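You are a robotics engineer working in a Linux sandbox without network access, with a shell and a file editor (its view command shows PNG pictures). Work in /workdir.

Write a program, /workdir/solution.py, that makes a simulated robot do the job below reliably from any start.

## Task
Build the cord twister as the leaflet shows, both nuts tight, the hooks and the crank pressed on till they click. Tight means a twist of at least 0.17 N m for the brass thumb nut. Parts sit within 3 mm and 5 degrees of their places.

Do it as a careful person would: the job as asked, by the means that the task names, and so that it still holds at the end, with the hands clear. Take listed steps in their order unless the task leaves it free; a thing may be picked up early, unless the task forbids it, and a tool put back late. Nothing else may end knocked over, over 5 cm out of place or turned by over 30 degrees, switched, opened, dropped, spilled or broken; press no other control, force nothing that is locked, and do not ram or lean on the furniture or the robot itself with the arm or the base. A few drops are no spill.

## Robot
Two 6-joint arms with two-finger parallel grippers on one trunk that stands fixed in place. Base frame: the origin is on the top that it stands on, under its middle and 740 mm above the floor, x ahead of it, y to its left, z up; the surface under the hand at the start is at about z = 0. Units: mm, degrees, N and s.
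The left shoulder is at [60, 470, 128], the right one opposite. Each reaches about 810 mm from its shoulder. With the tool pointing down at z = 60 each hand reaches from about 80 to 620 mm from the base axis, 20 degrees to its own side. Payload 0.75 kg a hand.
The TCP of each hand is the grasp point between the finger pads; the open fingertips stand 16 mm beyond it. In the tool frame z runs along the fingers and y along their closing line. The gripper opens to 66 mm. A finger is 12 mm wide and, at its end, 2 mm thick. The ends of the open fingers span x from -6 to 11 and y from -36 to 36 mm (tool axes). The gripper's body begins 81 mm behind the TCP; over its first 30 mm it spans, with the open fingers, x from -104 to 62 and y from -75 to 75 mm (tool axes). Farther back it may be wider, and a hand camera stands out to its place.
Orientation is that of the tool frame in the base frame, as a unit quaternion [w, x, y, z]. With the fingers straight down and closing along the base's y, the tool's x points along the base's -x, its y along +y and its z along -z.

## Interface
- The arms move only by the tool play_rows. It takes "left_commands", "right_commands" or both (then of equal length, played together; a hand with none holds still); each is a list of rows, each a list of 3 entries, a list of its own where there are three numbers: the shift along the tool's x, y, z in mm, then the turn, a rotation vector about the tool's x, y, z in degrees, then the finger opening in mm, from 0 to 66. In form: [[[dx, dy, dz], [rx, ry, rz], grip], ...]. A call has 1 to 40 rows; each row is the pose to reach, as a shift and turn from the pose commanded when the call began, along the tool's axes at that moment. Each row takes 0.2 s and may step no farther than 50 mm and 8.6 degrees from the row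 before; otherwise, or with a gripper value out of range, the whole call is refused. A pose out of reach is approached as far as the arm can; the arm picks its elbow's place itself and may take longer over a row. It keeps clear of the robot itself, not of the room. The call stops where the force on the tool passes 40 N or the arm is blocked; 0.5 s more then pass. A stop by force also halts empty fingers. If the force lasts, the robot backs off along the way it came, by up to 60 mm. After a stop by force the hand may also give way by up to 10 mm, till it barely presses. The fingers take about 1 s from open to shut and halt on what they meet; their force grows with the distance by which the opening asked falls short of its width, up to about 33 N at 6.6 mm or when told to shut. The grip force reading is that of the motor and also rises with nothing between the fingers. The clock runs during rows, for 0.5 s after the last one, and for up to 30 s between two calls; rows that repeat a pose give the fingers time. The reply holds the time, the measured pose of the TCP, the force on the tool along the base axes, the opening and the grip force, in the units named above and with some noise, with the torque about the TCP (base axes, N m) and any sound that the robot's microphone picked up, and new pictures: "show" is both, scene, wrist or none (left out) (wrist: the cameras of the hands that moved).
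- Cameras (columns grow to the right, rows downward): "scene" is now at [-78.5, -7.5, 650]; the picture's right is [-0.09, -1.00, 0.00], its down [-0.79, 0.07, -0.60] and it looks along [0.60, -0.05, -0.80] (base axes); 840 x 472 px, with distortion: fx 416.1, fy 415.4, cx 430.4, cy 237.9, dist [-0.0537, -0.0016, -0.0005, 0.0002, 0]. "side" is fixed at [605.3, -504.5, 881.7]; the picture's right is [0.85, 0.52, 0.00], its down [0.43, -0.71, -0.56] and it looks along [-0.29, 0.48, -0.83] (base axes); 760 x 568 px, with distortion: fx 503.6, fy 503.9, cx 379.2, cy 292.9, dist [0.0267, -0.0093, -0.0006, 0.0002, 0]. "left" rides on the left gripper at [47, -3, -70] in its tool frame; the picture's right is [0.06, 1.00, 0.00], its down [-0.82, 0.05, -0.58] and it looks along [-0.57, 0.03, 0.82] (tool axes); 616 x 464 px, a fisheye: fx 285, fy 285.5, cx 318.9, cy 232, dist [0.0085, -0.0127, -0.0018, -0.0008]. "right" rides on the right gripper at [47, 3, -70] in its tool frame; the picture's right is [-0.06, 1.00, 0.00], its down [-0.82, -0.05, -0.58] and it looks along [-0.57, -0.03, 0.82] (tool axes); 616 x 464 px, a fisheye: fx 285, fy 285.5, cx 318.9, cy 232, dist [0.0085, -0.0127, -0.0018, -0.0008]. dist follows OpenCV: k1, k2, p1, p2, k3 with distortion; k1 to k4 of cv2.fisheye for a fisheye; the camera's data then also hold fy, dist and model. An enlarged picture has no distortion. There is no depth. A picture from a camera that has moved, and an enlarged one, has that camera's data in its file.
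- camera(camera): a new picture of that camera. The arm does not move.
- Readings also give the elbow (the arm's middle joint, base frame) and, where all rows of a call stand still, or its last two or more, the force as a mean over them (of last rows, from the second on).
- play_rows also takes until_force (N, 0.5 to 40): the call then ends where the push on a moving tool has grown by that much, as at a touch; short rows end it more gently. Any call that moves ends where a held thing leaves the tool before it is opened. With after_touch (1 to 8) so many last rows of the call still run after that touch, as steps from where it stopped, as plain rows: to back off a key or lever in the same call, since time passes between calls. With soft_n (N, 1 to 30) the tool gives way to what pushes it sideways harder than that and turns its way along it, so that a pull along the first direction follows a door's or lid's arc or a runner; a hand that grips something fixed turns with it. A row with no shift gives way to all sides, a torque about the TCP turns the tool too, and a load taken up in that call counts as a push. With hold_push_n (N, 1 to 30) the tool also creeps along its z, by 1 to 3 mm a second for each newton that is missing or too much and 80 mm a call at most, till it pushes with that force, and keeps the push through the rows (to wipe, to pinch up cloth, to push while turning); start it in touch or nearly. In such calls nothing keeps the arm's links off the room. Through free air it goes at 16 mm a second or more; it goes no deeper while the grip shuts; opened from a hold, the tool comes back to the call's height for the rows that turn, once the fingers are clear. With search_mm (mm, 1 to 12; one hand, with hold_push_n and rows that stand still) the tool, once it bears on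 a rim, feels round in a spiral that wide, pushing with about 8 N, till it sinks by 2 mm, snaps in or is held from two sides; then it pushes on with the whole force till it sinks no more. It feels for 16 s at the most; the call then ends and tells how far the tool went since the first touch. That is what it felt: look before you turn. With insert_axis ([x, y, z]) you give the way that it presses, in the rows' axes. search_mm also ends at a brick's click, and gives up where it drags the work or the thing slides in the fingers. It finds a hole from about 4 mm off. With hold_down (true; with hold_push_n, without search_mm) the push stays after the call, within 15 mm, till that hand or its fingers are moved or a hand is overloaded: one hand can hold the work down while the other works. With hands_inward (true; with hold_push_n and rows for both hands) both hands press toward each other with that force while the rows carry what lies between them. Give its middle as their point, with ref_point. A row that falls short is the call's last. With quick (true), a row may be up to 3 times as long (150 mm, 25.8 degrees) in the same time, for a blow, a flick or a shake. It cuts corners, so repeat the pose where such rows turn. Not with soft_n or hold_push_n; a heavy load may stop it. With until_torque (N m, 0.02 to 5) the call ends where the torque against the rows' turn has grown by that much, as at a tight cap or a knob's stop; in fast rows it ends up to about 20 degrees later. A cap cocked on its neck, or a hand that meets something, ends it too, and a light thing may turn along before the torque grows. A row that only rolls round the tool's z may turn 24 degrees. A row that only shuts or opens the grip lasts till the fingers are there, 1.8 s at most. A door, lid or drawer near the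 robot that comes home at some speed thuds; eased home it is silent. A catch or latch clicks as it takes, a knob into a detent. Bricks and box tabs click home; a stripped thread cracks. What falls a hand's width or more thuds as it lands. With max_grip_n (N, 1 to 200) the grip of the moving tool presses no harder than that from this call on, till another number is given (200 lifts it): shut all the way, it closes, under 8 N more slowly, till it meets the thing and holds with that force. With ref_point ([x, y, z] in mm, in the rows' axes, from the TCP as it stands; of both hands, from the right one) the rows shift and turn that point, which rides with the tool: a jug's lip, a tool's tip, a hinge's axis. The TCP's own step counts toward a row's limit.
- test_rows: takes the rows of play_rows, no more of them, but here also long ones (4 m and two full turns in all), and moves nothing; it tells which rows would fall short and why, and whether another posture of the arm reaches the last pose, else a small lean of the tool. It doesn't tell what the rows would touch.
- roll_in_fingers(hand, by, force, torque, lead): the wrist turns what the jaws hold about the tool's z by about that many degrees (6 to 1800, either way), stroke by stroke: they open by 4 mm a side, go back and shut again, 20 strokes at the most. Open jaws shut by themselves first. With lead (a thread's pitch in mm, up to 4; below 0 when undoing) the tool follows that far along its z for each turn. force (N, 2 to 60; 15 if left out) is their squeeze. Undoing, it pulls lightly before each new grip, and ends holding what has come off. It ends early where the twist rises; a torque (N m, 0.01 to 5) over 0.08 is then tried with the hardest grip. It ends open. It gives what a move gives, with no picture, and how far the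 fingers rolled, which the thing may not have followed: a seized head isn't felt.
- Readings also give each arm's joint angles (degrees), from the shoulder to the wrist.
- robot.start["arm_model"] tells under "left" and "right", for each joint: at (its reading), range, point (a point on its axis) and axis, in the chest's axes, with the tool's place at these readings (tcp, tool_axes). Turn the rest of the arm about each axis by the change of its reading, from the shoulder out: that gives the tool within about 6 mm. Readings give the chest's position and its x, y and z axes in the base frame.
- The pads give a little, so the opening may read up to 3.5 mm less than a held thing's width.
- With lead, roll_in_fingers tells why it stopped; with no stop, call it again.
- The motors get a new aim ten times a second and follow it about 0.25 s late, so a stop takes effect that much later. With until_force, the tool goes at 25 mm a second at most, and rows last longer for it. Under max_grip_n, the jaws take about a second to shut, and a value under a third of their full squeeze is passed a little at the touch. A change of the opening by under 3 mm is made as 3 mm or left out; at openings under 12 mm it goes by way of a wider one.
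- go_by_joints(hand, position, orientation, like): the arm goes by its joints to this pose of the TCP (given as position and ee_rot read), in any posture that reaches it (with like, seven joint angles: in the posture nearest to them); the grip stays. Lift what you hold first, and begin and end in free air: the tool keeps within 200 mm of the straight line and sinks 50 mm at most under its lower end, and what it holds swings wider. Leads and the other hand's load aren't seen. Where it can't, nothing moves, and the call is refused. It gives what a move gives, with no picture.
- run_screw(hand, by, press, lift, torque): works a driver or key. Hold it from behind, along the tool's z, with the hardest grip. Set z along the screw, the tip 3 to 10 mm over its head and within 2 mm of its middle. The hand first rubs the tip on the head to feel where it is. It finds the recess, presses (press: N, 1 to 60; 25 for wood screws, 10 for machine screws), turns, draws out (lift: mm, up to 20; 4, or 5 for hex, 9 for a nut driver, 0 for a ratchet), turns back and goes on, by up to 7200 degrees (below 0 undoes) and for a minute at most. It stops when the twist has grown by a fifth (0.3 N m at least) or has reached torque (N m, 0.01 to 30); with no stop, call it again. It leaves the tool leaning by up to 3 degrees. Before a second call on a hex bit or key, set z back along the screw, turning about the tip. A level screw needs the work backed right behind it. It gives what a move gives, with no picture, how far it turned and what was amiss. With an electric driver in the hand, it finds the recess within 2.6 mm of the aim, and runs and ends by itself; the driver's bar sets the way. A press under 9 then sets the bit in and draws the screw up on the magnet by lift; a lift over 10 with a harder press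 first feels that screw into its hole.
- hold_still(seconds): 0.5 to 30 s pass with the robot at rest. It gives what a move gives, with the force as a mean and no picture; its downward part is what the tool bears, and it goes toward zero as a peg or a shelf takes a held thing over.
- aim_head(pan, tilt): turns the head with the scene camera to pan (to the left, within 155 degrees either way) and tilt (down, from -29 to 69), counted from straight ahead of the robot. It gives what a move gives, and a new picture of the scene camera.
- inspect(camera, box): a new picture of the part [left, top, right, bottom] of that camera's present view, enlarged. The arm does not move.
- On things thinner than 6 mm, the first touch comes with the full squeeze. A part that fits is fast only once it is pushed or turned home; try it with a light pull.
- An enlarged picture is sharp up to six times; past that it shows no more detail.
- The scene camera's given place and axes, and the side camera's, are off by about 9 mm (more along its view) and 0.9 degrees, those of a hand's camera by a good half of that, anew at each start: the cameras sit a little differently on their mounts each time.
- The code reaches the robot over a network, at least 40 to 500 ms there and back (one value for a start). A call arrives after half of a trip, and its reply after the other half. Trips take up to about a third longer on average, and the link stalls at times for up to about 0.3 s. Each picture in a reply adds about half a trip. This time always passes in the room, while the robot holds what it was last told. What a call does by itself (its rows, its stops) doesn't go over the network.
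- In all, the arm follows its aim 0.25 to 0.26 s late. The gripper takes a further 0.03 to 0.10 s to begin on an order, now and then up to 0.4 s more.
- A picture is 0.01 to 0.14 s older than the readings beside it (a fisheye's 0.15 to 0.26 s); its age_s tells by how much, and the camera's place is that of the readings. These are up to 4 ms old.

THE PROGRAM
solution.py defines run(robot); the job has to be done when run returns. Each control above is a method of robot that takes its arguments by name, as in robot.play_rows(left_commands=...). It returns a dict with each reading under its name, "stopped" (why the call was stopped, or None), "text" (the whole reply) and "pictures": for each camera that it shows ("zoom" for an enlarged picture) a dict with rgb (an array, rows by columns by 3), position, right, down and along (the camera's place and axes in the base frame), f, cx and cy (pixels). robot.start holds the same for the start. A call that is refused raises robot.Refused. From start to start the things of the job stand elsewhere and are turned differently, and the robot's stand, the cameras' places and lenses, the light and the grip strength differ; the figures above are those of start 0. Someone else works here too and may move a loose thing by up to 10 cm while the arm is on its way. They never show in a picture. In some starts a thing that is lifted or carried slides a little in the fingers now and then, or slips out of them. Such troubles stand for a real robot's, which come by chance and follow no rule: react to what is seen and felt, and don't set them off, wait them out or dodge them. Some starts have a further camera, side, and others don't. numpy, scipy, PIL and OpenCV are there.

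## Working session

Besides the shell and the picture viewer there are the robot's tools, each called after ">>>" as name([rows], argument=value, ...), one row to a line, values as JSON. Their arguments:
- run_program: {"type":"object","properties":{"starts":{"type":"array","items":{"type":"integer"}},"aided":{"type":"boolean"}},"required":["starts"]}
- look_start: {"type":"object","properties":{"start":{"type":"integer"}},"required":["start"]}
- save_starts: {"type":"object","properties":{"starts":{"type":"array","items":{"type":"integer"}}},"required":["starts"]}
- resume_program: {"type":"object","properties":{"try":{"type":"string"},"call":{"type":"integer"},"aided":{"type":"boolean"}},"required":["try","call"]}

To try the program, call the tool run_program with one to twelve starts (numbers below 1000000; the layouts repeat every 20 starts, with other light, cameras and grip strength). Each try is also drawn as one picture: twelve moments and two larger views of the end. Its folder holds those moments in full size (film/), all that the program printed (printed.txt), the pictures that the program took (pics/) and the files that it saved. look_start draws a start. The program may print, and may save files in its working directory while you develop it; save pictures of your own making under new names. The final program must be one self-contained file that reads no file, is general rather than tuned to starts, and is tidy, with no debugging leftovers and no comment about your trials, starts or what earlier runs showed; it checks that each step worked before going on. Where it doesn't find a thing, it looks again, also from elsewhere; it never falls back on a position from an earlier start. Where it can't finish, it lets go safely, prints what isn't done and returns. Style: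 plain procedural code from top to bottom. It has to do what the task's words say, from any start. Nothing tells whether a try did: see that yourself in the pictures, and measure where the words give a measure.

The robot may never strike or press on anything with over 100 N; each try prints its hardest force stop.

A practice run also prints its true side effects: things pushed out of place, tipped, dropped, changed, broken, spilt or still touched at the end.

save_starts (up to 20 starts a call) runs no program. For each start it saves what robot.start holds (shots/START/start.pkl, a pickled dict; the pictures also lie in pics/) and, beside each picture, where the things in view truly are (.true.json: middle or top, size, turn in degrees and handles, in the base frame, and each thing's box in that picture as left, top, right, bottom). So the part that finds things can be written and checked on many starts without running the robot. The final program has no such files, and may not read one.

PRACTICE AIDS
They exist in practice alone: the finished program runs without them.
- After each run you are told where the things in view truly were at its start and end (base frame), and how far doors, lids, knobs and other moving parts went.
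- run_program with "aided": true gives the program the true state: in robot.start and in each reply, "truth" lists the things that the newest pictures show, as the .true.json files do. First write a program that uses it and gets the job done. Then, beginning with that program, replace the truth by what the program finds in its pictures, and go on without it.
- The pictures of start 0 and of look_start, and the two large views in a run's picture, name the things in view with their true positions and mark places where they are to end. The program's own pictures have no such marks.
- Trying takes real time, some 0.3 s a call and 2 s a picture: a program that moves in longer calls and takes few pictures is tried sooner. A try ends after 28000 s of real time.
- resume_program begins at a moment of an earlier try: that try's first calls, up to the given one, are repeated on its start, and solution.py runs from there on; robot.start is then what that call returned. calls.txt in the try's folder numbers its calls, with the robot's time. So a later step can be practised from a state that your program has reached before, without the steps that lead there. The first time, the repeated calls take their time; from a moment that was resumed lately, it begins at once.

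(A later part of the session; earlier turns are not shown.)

View /workdir/tmp/m.png

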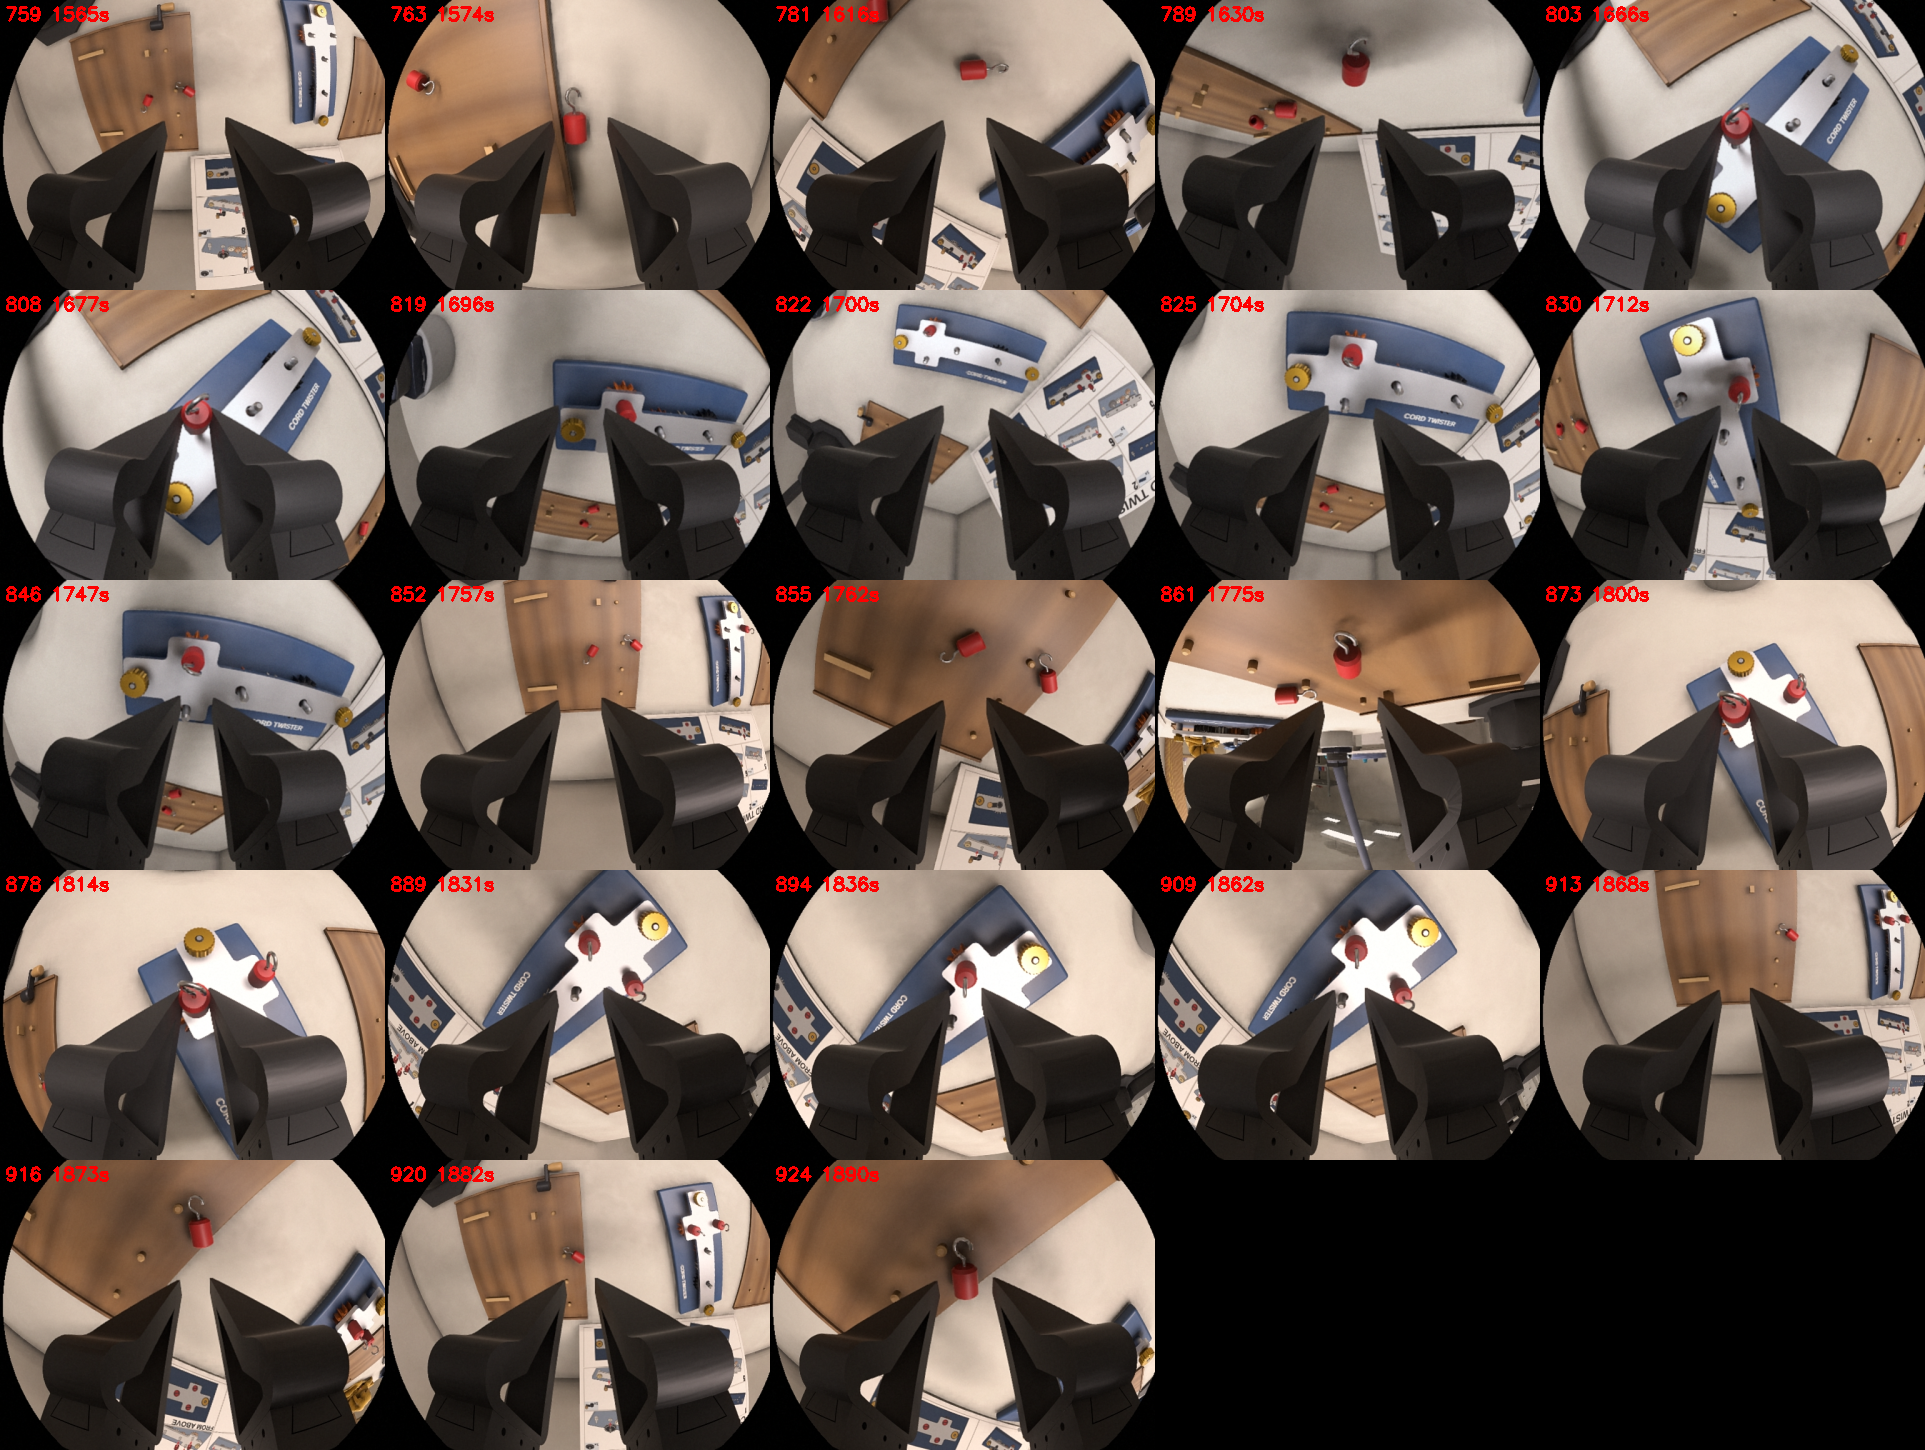

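```bash
cd /workdir && sed -n 803,822p runs/040_start1378/calls.txt; wc -l src/*.py; cat src/50_handle.py
```

```text
803 1666.5 s camera
804 1666.9 s inspect
805 1673.0 s play_rows
806 1675.7 s play_rows
807 1677.0 s hold_still
808 1677.2 s camera
809 1677.6 s inspect
810 1680.1 s play_rows
811 1681.0 s play_rows
812 1682.0 s play_rows
813 1684.7 s play_rows
814 1686.3 s play_rows
815 1688.0 s play_rows
816 1693.0 s play_rows
817 1694.8 s play_rows
818 1696.0 s hold_still
819 1696.3 s camera
820 1698.8 s play_rows
821 1700.1 s hold_still
822 1700.3 s camera
   12 src/00_head.py
   78 src/10_geom.py
  150 src/15_shapes.py
  171 src/20_arm.py
   93 src/25_moves.py
  109 src/27_room.py
   36 src/30_cam.py
  187 src/35_track.py
   97 src/37_maps.py
  137 src/40_calib.py
  148 src/45_find.py
  251 src/50_handle.py
  133 src/60_fasten.py
   61 src/70_build.py
   29 src/90_main.py
 1692 total


# ---------------------------------------------------------------- choosing a grasp

PITCHES = (0, 10, -10, 20, -20, 30, -30, 38, -38, 45, -45, 52)
HOVER = 30.0


def hand_round(kind, T, closing, pitch):
    """The hand pose that closes on a part along a line: level if that is nearly so, and off the table."""
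    slope = 90 - angle_between(closing, EZ)
    R = rot(unit(np.cross(closing, EZ)) * (slope - np.clip(slope, -7, 7))) @ downward(heading(closing) + 90, pitch)
    room = (apply(T, kind.grip)[2] - abs(R[2, 1]) * kind.opening / 2) / -R[2, 2]
    return pose(apply(T, kind.grip), R) @ pose(EZ * np.clip(room, 1, kind.depth))


def grasps(job, kind, T, tried=(), steep=False):
    """The arms and hand poses that can take a part as it lies, after their costs, the cheapest first.
    Litter under the fingers and earlier tries count against a pose."""
    columns, options = obstacles(job), []
    lines = kind.lines or [rot(EZ * way) @ EY for way in heading(T[2]) + np.arange(0, 360, 15)]
    for closing in np.array(lines) @ T[:3, :3].T:
        slope = abs(90 - angle_between(closing, EZ))
        for pitch in PITCHES if slope < (50 if steep else 25 if kind.lines else 7) else ():
            G = hand_round(kind, T, closing, pitch)
            across, along = np.abs(apply(inv(flat_pose(*G[:3, 3], heading(closing))), job.litter).T[:2])
            littered = (ramp(across, kind.opening / 2 + 6, kind.opening / 2) * ramp(along, 14, 7)).sum()
            distrust = sum(15 * (G[:3, 1] @ F[:3, 1]) ** 8 + 3 * (G[:3, 2] @ F[:3, 2]) ** 60
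                           for F in tried if norm(G[:3, 3] - F[:3, 3]) < 20)
            slant = slope / 3 + (abs(pitch) + angle_between(G[:3, 2], -T[:3, 2])) / 15
            cost = slant + 6 * np.tanh(littered / 30) + distrust
            options += [(cost + pose_cost(job, arm, G, kind.opening, columns), arm, G)
                        for arm in job.arms if joint_margin(arm, shifted(G, 10 * EZ)) > 0]
    return sorted((option for option in options if np.isfinite(option[0])), key=lambda option: option[0])


def best_target(job, arm, kind, held, targets):
    """Of these poses for a held part, the one that suits the arm best, after its cost."""
    columns, options = obstacles(job), []
    for T in targets:
        H = T @ inv(held)
        if H[2, 2] < -0.45 and H[2, 0] > -0.72:
            slant = 10 * max(0, -0.2 - H[2, 0]) + 100 * max(0, 0.6 + H[2, 2], -0.62 - H[2, 0])
            cost = pose_cost(job, arm, H, kind.width + 10, columns) + slant
            if np.isfinite(cost):
                options.append((cost + 0.7 * max(0, 8 - joint_margin(arm, shifted(H, HOVER * EZ))), T))
    return min(options, key=lambda option: option[0], default=(np.inf, None))


def plan_move(job, kind, T, options, targets, limit=np.inf):
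    """The grasp that best brings a part from T to one of the targets; of infinite cost if none beats the limit."""
    plan = SimpleNamespace(cost=np.inf, kind=kind, targets=targets)
    for cost, arm, G in options:
        if cost < limit:
            cost += best_target(job, arm, kind, inv(G) @ T, targets)[0]
        if cost < limit:
            limit, plan.cost, plan.arm, plan.grasp = cost, cost, arm, G
    return plan


def free_spots(job, arm):
    """Bare places on the table or the board on an arm's side, the barest and handiest first. Notes what is taken."""
    middle = np.array([280, 190 * arm.sign, 3])
    grid = level_grid(middle - 300, middle + 300, 3, 2)
    view = look_at(job, arm, middle, 330, 180)
    if view is None:
        return []
    unseen = from_above(view, "any", grid)[1] == 0
    by_bed = (np.abs(apply(inv(job.bed), grid)[..., :2]) < (160, 90)).all(2)
    taken = np.maximum(clutter(view, grid), unseen | by_bed | off_table(grid)).astype(np.float32)
    job.taken, spots = grid[taken > 0.5], []
    cost = cv2.blur(taken, (41, 41)) + norm(grid - middle, axis=2) / 8000
    cost[(np.abs(grid - middle)[..., :2] > (170, 200)).any(2)] = 2
    while len(spots) < 6 and (not spots or cost.min() < 0.15):
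        spots.append(grid[np.unravel_index(cost.argmin(), cost.shape)])
        cost[norm(grid - spots[-1], axis=2) < 60] = 2
    return spots


def ways_down(job, kind, T, spot):
    """Ways to lay a part down at a spot: a cost, the pose in which it settles, and those in which it may be let go.
    A nut that lies upside down is turned over by way of its side."""
    if kind.seat == CLICKED:
        level_axis = turn_onto(T[:3, 2], unit(T[:3, 2] * [1, 1, 0] + 1e-6 * EX)) @ T[:3, :3]
        rests = [anchored(kind.grip, spot + 8 * EZ, rot(EZ * way) @ level_axis) for way in range(0, 360, 20)]
        return [(3, laid, [laid]) for laid in rests]
    if kind is PLATE:
        rests = [flat_pose(*spot, way) for way in range(0, 360, 30)]
        return [(3 + (np.abs(apply(inv(laid), job.taken)[:, :2]) < (135, 42)).all(1).sum() / 30, laid, [laid])
                for laid in rests]
    if kind is NUT and T[2, 2] < -0.5:
        leans = [pose(R=rot(EY * 8) @ rot(EZ * way)) for way in range(0, 360, 15)]
        return [(6, laid, [laid @ lean for lean in leans]) for laid in (pose(spot + 13 * EZ, R) for R in LYING)]
    return [(3 + tilt / 3, pose(spot),
             [pose(spot + EZ * tilt / 3, rot(EZ * way) @ rot(EY * tilt) @ rot(EZ * (side - heading(T[2]))))
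              for way in range(0, 360, 30) for side in (0, 180)]) for tilt in (0, 15, 30, 40)]


def held_by(kind, grip, depth, lines, width):
    return SimpleNamespace(**dict(vars(kind), grip=grip, depth=depth, lines=lines, width=width, opening=width + 11))


def plan_way(job, kind, T, targets, tried):
    """The move straight to the targets if that is easy; else perhaps one that lays the part down for an easier one."""
    best = plan_move(job, kind, T, grasps(job, kind, T, tried), targets)
    easy = 24 if kind is PLATE or kind.seat == CLICKED else 12
    if best.cost < easy:
        return best
    holds = [kind] + [held_by(kind, *hold) for hold in SPARE_HOLDS[kind.name]]
    options = [grasps(job, hold, T, tried, steep=True) for hold in holds]
    arms = sorted(job.arms, key=lambda arm: -arm.sign * T[1, 3])
    for spot in (spot for arm in arms for spot in free_spots(job, arm)):
        for onward, settled, rests in ways_down(job, kind, T, spot):
            onward += plan_move(job, kind, settled, grasps(job, kind, settled), targets, best.cost - onward).cost
            for rank, hold in enumerate(holds if onward < best.cost else ()):
                plan = plan_move(job, hold, T, options[rank], rests, best.cost - onward)
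                plan.cost += onward + 3 * rank
                best = min(best, plan, key=lambda option: option.cost)
        if best.targets is not targets and best.cost < easy + 6:
            break
    return best


# ---------------------------------------------------------------- taking and placing

def let_go(arm):
    set_opening(arm, arm.width + 11)
    arm.load = None
    lift(arm, HOVER)


def reach_round(job, arm, kind, T, G, opening):
    """Bring the open fingers round a part, after a last look from above it. Gives its pose, or None if it has gone."""
    set_opening(arm, opening, 1)
    if not travel(job, arm, shifted(G, HOVER * EZ)):
        return None
    fit = track(closer(look(arm), kind, apply(T, kind.middle)), kind.shape, T,
                spread_about(T, pose(apply(T, kind.grip)), (2.5, 2.5, 1.2, 3, 3, 3)), (7, 5, 3, 2, 1.5, 1))
    if fit.support < 0.45:
        return None
    G = shifted(G, apply(fit.pose, kind.grip) - apply(T, kind.grip))
    line_up(arm, G, apply(T, np.vstack(hull(kind)))[:, 2].max() - G[2, 3] + 12, 0.8)
    lower(arm, G[2, 3], 1.0)
    return fit.pose


def pick(job, arm, kind, T, G):
    """Take a part up by the grasp G. The pads centre it and turn it square to their line."""
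    T = reach_round(job, arm, kind, T, G, kind.opening)
    if T is None:
        return False
    close_fingers(arm)
    held = inv(hand_pose(arm)) @ T
    closing = held[1, :3] * (EZ if abs(held[1, 2]) > 0.7 else 1 - EZ)
    squared = turn_onto(held[:3, :3] @ unit(closing), EY) @ held[:3, :3]
    arm.load = SimpleNamespace(kind=kind, held=anchored(kind.grip, apply(held, kind.grip) * [1, 0, 1], squared))
    if not (holding(arm) and lift(arm, HOVER) and holding(arm)):
        let_go(arm)
    return holding(arm)


def sight_load(arm, view):
    """Measure how the part sits in the fingers; it can slide between the pads and turn about their line.
    A hook and the crank are seen end on, which tells nothing of their place along their axis."""
    kind, held, hand = arm.load.kind, arm.load.held, hand_pose(arm, view.q)
    view = closer(view, kind, apply(hand @ held, kind.middle))
    pivot = pose(kind.grip, rot(EZ * (heading(held[1]) - 90)))
    spread = (3, 0.3, 2.5, 1, 3, 1.5) if kind is PLATE else (2.5, 0.3, 0.03 if kind.seat == CLICKED else 2.5, 1, 7, 6)
    for turns, least in (([0], 0.6), (range(-60, 61, 15), 0.4)):
        guesses = [hand @ held @ pivot @ pose(R=rot(EY * turn)) @ inv(pivot) for turn in turns]
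        fit = best_fit(view, kind, guesses, pivot, spread)
        if fit.support > least:
            arm.load.held = inv(hand) @ fit.pose
            break


def carried(arm):
    return hand_pose(arm) @ arm.load.held


def aim_at_pin(job, arm, seat):
    """Line a held part up over its pin, by looks at both. Gives the hand's pose at which they meet, or None."""
    kind, H = arm.load.kind, None
    for _ in range(4):
        view = look(arm)
        if not holding(arm):
            return None
        sight_load(arm, view)
        bed = follow_bed(job, view, [apply(carried(arm), piece) for piece in hull(kind)])
        if bed is None:
            seek_bed(job, arm)
            return None
        goal = shifted(bed @ seat, (kind.entry - kind.seat) * EZ)
        if kind.seat > POST_TOP:
            goal = goal @ flat_pose(0, 0, 0, heading((inv(goal) @ carried(arm))[:, 0]))
        bores = apply(arm.load.held, [(*p, 0) for p in (POSTS if kind is PLATE else [(0, 0)])])
        before, H = H, goal @ inv(arm.load.held)
        if angle_between(H[:3, 2], hand_pose(arm)[:3, 2]) > 12:
            return None
        if before is not None and lined_up(arm, H, bores, 0.9):
            break
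        line_up(arm, H, 12, 0.9 if kind is PLATE else 0.6, bores)
    return H


def on_pin(job, kind, T, pin, within=3.5):
    """Whether a part at T sits on its pin, as far down as it goes without force."""
    local = inv(job.bed) @ T
    highest = kind.entry - 3.5 if kind.seat > POST_TOP else kind.seat + 4.2
    return (norm(local[:2, 3] - pin) < within and local[2, 3] < highest and angle_between(local[:3, 2], EZ) < 12
            and (kind is not PLATE or abs(heading(local[:, 0])) < 3))


def put_on(job, arm, seats):
    """Slide a held part onto its pin, in whichever of the seats' turns suits the arm; it is let go only there."""
    kind = arm.load.kind
    for _ in range(5):
        if not holding(arm):
            return False
        cost, target = best_target(job, arm, kind, arm.load.held, [job.bed @ seat for seat in seats])
        if not np.isfinite(cost):
            return False
        seat = inv(job.bed) @ target
        if not travel(job, arm, shifted(target @ inv(arm.load.held), (kind.entry - kind.seat + HOVER) * EZ)):
            continue
        H = aim_at_pin(job, arm, seat)
        if H is None:
            continue
        lower(arm, H[2, 3] - 3)
        for search in ({}, {"search_mm": 4}):
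            press(arm, 5, **search)
            if not holding(arm):
                return False
            if on_pin(job, kind, carried(arm), seat[:2, 3], 11):
                return True
        if not lift(arm, HOVER):
            return True
    return False


def lay_down(job, arm, rests=()):
    """Lower a held part gently onto the table: in one of these poses, or else on any bare spot, the hand upright."""
    kind, held = arm.load.kind, arm.load.held
    T = best_target(job, arm, kind, held, rests)[1]
    if T is None:
        hang = max(0, apply(held, np.vstack(hull(kind)))[:, 2].max())
        T = best_target(job, arm, kind, held, [pose(spot + hang * EZ, downward(way)) @ held
                                               for spot in free_spots(job, arm) for way in range(0, 360, 30)])[1]
    if T is not None and travel(job, arm, shifted(T @ inv(held), HOVER * EZ)):
        lower(arm, (T @ inv(held))[2, 3] + 4)
        press(arm, 4)
```

```bash
cd /workdir && cat src/25_moves.py src/27_room.py
```

```text
# ---------------------------------------------------------------- moves

def rest(arm):
    take_reading(arm, arm.robot.hold_still(seconds=0.5))


def set_opening(arm, opening, rows=3, **options):
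    arm.opening = min(opening, 66.0)
    play(arm, [arm.aim] * rows, **options)


def close_fingers(arm, force=200):
    set_opening(arm, 0.0, 2, max_grip_n=force)


def holding(arm):
    return arm.load is not None and abs(arm.width - arm.load.kind.width) < 3


def lift(arm, by):
    """False if the hand is held down."""
    height = hand_pose(arm)[2, 3] + by
    play(arm, line(arm, arm.aim, raised(arm, arm.aim, height), 12))
    return hand_pose(arm)[2, 3] > height - 0.8 * by


def roll(arm, angle, step, **options):
    """Turn the last joint alone. False if that was stopped."""
    steps = np.linspace(0, angle * ROLL, min(40, int(abs(angle) / step) + 1) + 1)[1:]
    return send(arm, steps, arm.aim + steps[-1], **options)


def wobble(arm, centre, size, rows):
    """Friction leaves each joint somewhere near its aim; a dying wobble shakes it loose."""
    swings = [centre + size * (1 - i / rows) * (-1) ** i for i in range(rows)]
    return play(arm, line(arm, arm.aim, centre, 12) + swings + [centre])


def misses(arm, q, H, points):
    """How far lowering the shoulder alone would leave the hand from H: its points sideways, then its turn."""
    landing = hand_pose(arm, at_height(arm, q, H[2, 3]))
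    sideways = (apply(landing, points) - apply(H, points))[:, :2]
    return np.r_[sideways.ravel(), 0.4 * rotvec(landing[:3, :3] @ H[:3, :3].T)]


def lined_up(arm, H, points, tolerance):
    miss = misses(arm, arm.q, H, points)
    return norm(miss[:-3].reshape(-1, 2), axis=1).max() < tolerance and norm(miss[-3:]) < 1.2 * tolerance


def line_up(arm, H, gap, tolerance, points=((0, 0, 0),)):
    """Hover a gap above H, so that lowering the shoulder alone brings the hand's points onto it."""
    hover, trim = at_height(arm, joints_for(arm, H), H[2, 3] + gap), None
    for _ in range(14):
        if trim is None:
            if not wobble(arm, hover, DITHER, 20):
                return False
            arm.aim = arm.aim + 0.7 * (arm.q - arm.aim)
        elif not wobble(arm, arm.aim + np.r_[0, 0, 0, 0.75 * trim], WRIST_DITHER, 8):
            return False
        if lined_up(arm, H, points, tolerance):
            break
        miss = misses(arm, arm.q, H, points)
        slopes = np.array([misses(arm, arm.q + step, H, points) - miss for step in np.eye(6)[3:]]).T
        trim = np.linalg.lstsq(slopes, -miss, rcond=None)[0]
        if norm(miss + slopes @ trim) > 0.5 or norm(trim) > 3 or hand_pose(arm)[2, 3] < H[2, 3] + gap - 6:
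            trim = None
    return True


def lower(arm, height, slack=2.0):
    """Lower the hand to a height by the shoulder alone, then stop pushing. False if something is in the way."""
    stuck = 0.5
    for _ in range(3):
        before = hand_pose(arm)[2, 3]
        if before < height + slack:
            break
        goal = arm.aim + at_height(arm, arm.q, height) - arm.q + stuck * SHOULDER
        if not play(arm, list(np.linspace(arm.aim, goal, int((before - height) / 3) + 2)[1:])):
            break
        stuck = 0.0
        if hand_pose(arm)[2, 3] > before - 0.5 and arm.aim[1] - arm.q[1] > 1.5:
            break
    play(arm, [arm.aim + SHOULDER * (arm.q - arm.aim - 0.2)])
    return hand_pose(arm)[2, 3] < height + slack + 1.5


def press(arm, force, rows=10, **options):
    """Creep straight down till the hand pushes with a force."""
    axis = -forward(arm, arm.q + arm.offsets)[2, :3]
    return play(arm, [arm.aim] * rows, hold_push_n=force, insert_axis=axis.tolist(), **options)


# ---------------------------------------------------------------- room for the hand

TRUNK = (18, 0, 55, 900)
BOARD_HEIGHT, LOOSE_HEIGHT = 8.0, 29.0
TRAVEL_HEIGHT = 135.0
WALL = -575.0  # the right arm's stand reaches this far, and the wall may be just behind it
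UPPER_ARM = box((-40, 40), (-35, 35), (320,))


def hull(kind):
    return [cylinder(radius, 0, top, x, y) for x, y, radius, top in kind.columns]


def obstacles(job):
    """Upright cylinders (x, y, radius, top) round the trunk and what has been built so far."""
    columns = [TRUNK]
    if job.bed is not None:
        for listed, T in [(BED_COLUMNS, np.eye(4))] + [(kind.columns, T) for kind, T in job.built]:
            columns += [(*apply(job.bed @ T, [x, y, 0])[:2], radius, T[2, 3] + top) for x, y, radius, top in listed]
    return np.array(columns, float)


def elbow_room(arm, q):
    return apply(joint_frames(arm, q[:2])[1], arm.points[1] + UPPER_ARM)[:, 1].min() - WALL


def clearance(job, arm, q, opening, columns, load=()):
    """The arm's distance from the columns, the leaflet that leans behind the work, the boards and the wall."""
    finger = FINGER_POINTS + [0, opening / 2, 0]
    x, y, z = apply(hand_pose(arm, q), np.vstack([HAND_BODY, finger, finger * [1, -1, 1], *load])).T
    beside = np.hypot(x[:, None] - columns[:, 0], y[:, None] - columns[:, 1]) - columns[:, 2]
    leaflet = np.max([0.9 * (job.depth + 0.45 * z - x), np.abs(y) - 340, z - 280], 0)
    return min(np.maximum(beside, z[:, None] - columns[:, 3]).min(), leaflet.min(),
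               z[:len(HAND_BODY)].min() - BOARD_HEIGHT, y.min() - WALL, elbow_room(arm, q))


def pose_cost(job, arm, H, opening, columns):
    """How awkward a hand pose is; infinite where it is out of reach, touches something or leaves no way up."""
    q = joints_for(arm, H)
    margin = min((q - JOINT_LOW).min(), (JOINT_HIGH - q).min())
    room = clearance(job, arm, q, opening, columns) if margin > 0 else -1
    if room < 0 or elbow_room(arm, q) < 140 and elbow_room(arm, raised(arm, q, TRAVEL_HEIGHT)) < 0:
        return np.inf
    tightness = max(0, 5 - room, LOOSE_HEIGHT - apply(H, HAND_BODY)[:, 2].min())
    return 0.4 * max(0, 12 - margin) + 2 * tightness + (abs(q[3]) + abs(q[5])) / 70


def route(job, arm, H, extra, near, far):
    """Joint aims up, across between two depths and down to a hand pose, after the room that they leave."""
    columns, goal = obstacles(job), joints_for(arm, H)
    load = [] if arm.load is None else [apply(arm.load.held, p) for p in hull(arm.load.kind)]
    hang = max([0] + [-(p @ H[2, :3]).min() for p in load])
    height = max(STUD_TOP, columns[1:, 3].max(initial=0)) + hang + 28 + extra
    ends = [raised(arm, q, height) for q in (arm.aim, goal)]
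    drawn = [reach_for(arm, q, np.clip(hand_pose(arm, q)[:3, 3], [near, -900, 0], [far, 900, 900])) for q in ends]
    stops = [arm.aim, ends[0], *drawn, ends[1], goal]
    legs = [line(arm, a, b) if np.abs(a - b).max() > 0.01 else [] for a, b in zip(stops, stops[1:])]
    return min([12] + [clearance(job, arm, q, arm.width, columns, load) for q in sum(legs[1:4], [])]), sum(legs, [])


def move_over(job, arm, H):
    """Go to a hand pose; where the direct way is tight or blocked, by a higher one over the middle of the table."""
    ways, loaded = [(0, 0, 900), (45, 0, 900), (0, 330, 390), (45, 330, 390), (100, 300, 300)], holding(arm)
    for _ in range(2):
        routes = []
        while len(routes) < len(ways) and all(room < 12 for room, _ in routes):
            routes.append(route(job, arm, H, *ways[len(routes)]))
        best = np.argmax([room for room, _ in routes])
        if play(arm, routes[best][1]):
            return True
        if loaded and not holding(arm):
            break
        del ways[best]
    return False


def park(job, arm):
    arm.parked = arm.parked or move_over(job, arm, pose((290, arm.sign * 450, 200), downward(180)))
    return arm.parked


def travel(job, arm, H):
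    """Go to a hand pose with the other arm out of the way."""
    arm.parked = False
    return park(job, job.arms[arm is job.arms[0]]) and move_over(job, arm, H)


def camera_at(arm, target, distance, yaw, pitch, lean):
    """The hand pose that shows a target in the clear part of the picture, above the fingers."""
    R = downward(yaw, pitch) @ rot(EX * lean)
    eye = (inv(arm.tips) @ arm.mount)[:3, 3]
    return pose(target - R @ (eye + distance * rot(-10 * EY) @ EZ), R)


def look_at(job, arm, target, distance, yaw=None, pitch=0.0, lean=0.0):
    """Take a picture of a target, from as near the wanted side as the arm gets; None if it cannot."""
    if yaw is None:
        yaw = heading(arm.points[1] - target)
    columns, options = obstacles(job) + [0, 0, 20, 8], []
    for turn in (0, -30, 30, -60, 60, -90, 90):
        for more in (0, 10, -10, 20, 30, 40):
            for farther in (0, 40):
                H = camera_at(arm, np.array(target, float), distance + farther, yaw + turn, pitch + more, lean)
                cost = pose_cost(job, arm, shifted(H, -12 * EZ), arm.width, columns)
                options.append((cost + abs(turn) / 20 + abs(more) / 5 + farther / 8, H))
    cost, H = min(options, key=lambda option: option[0])
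    return look(arm) if np.isfinite(cost) and travel(job, arm, H) else None
```

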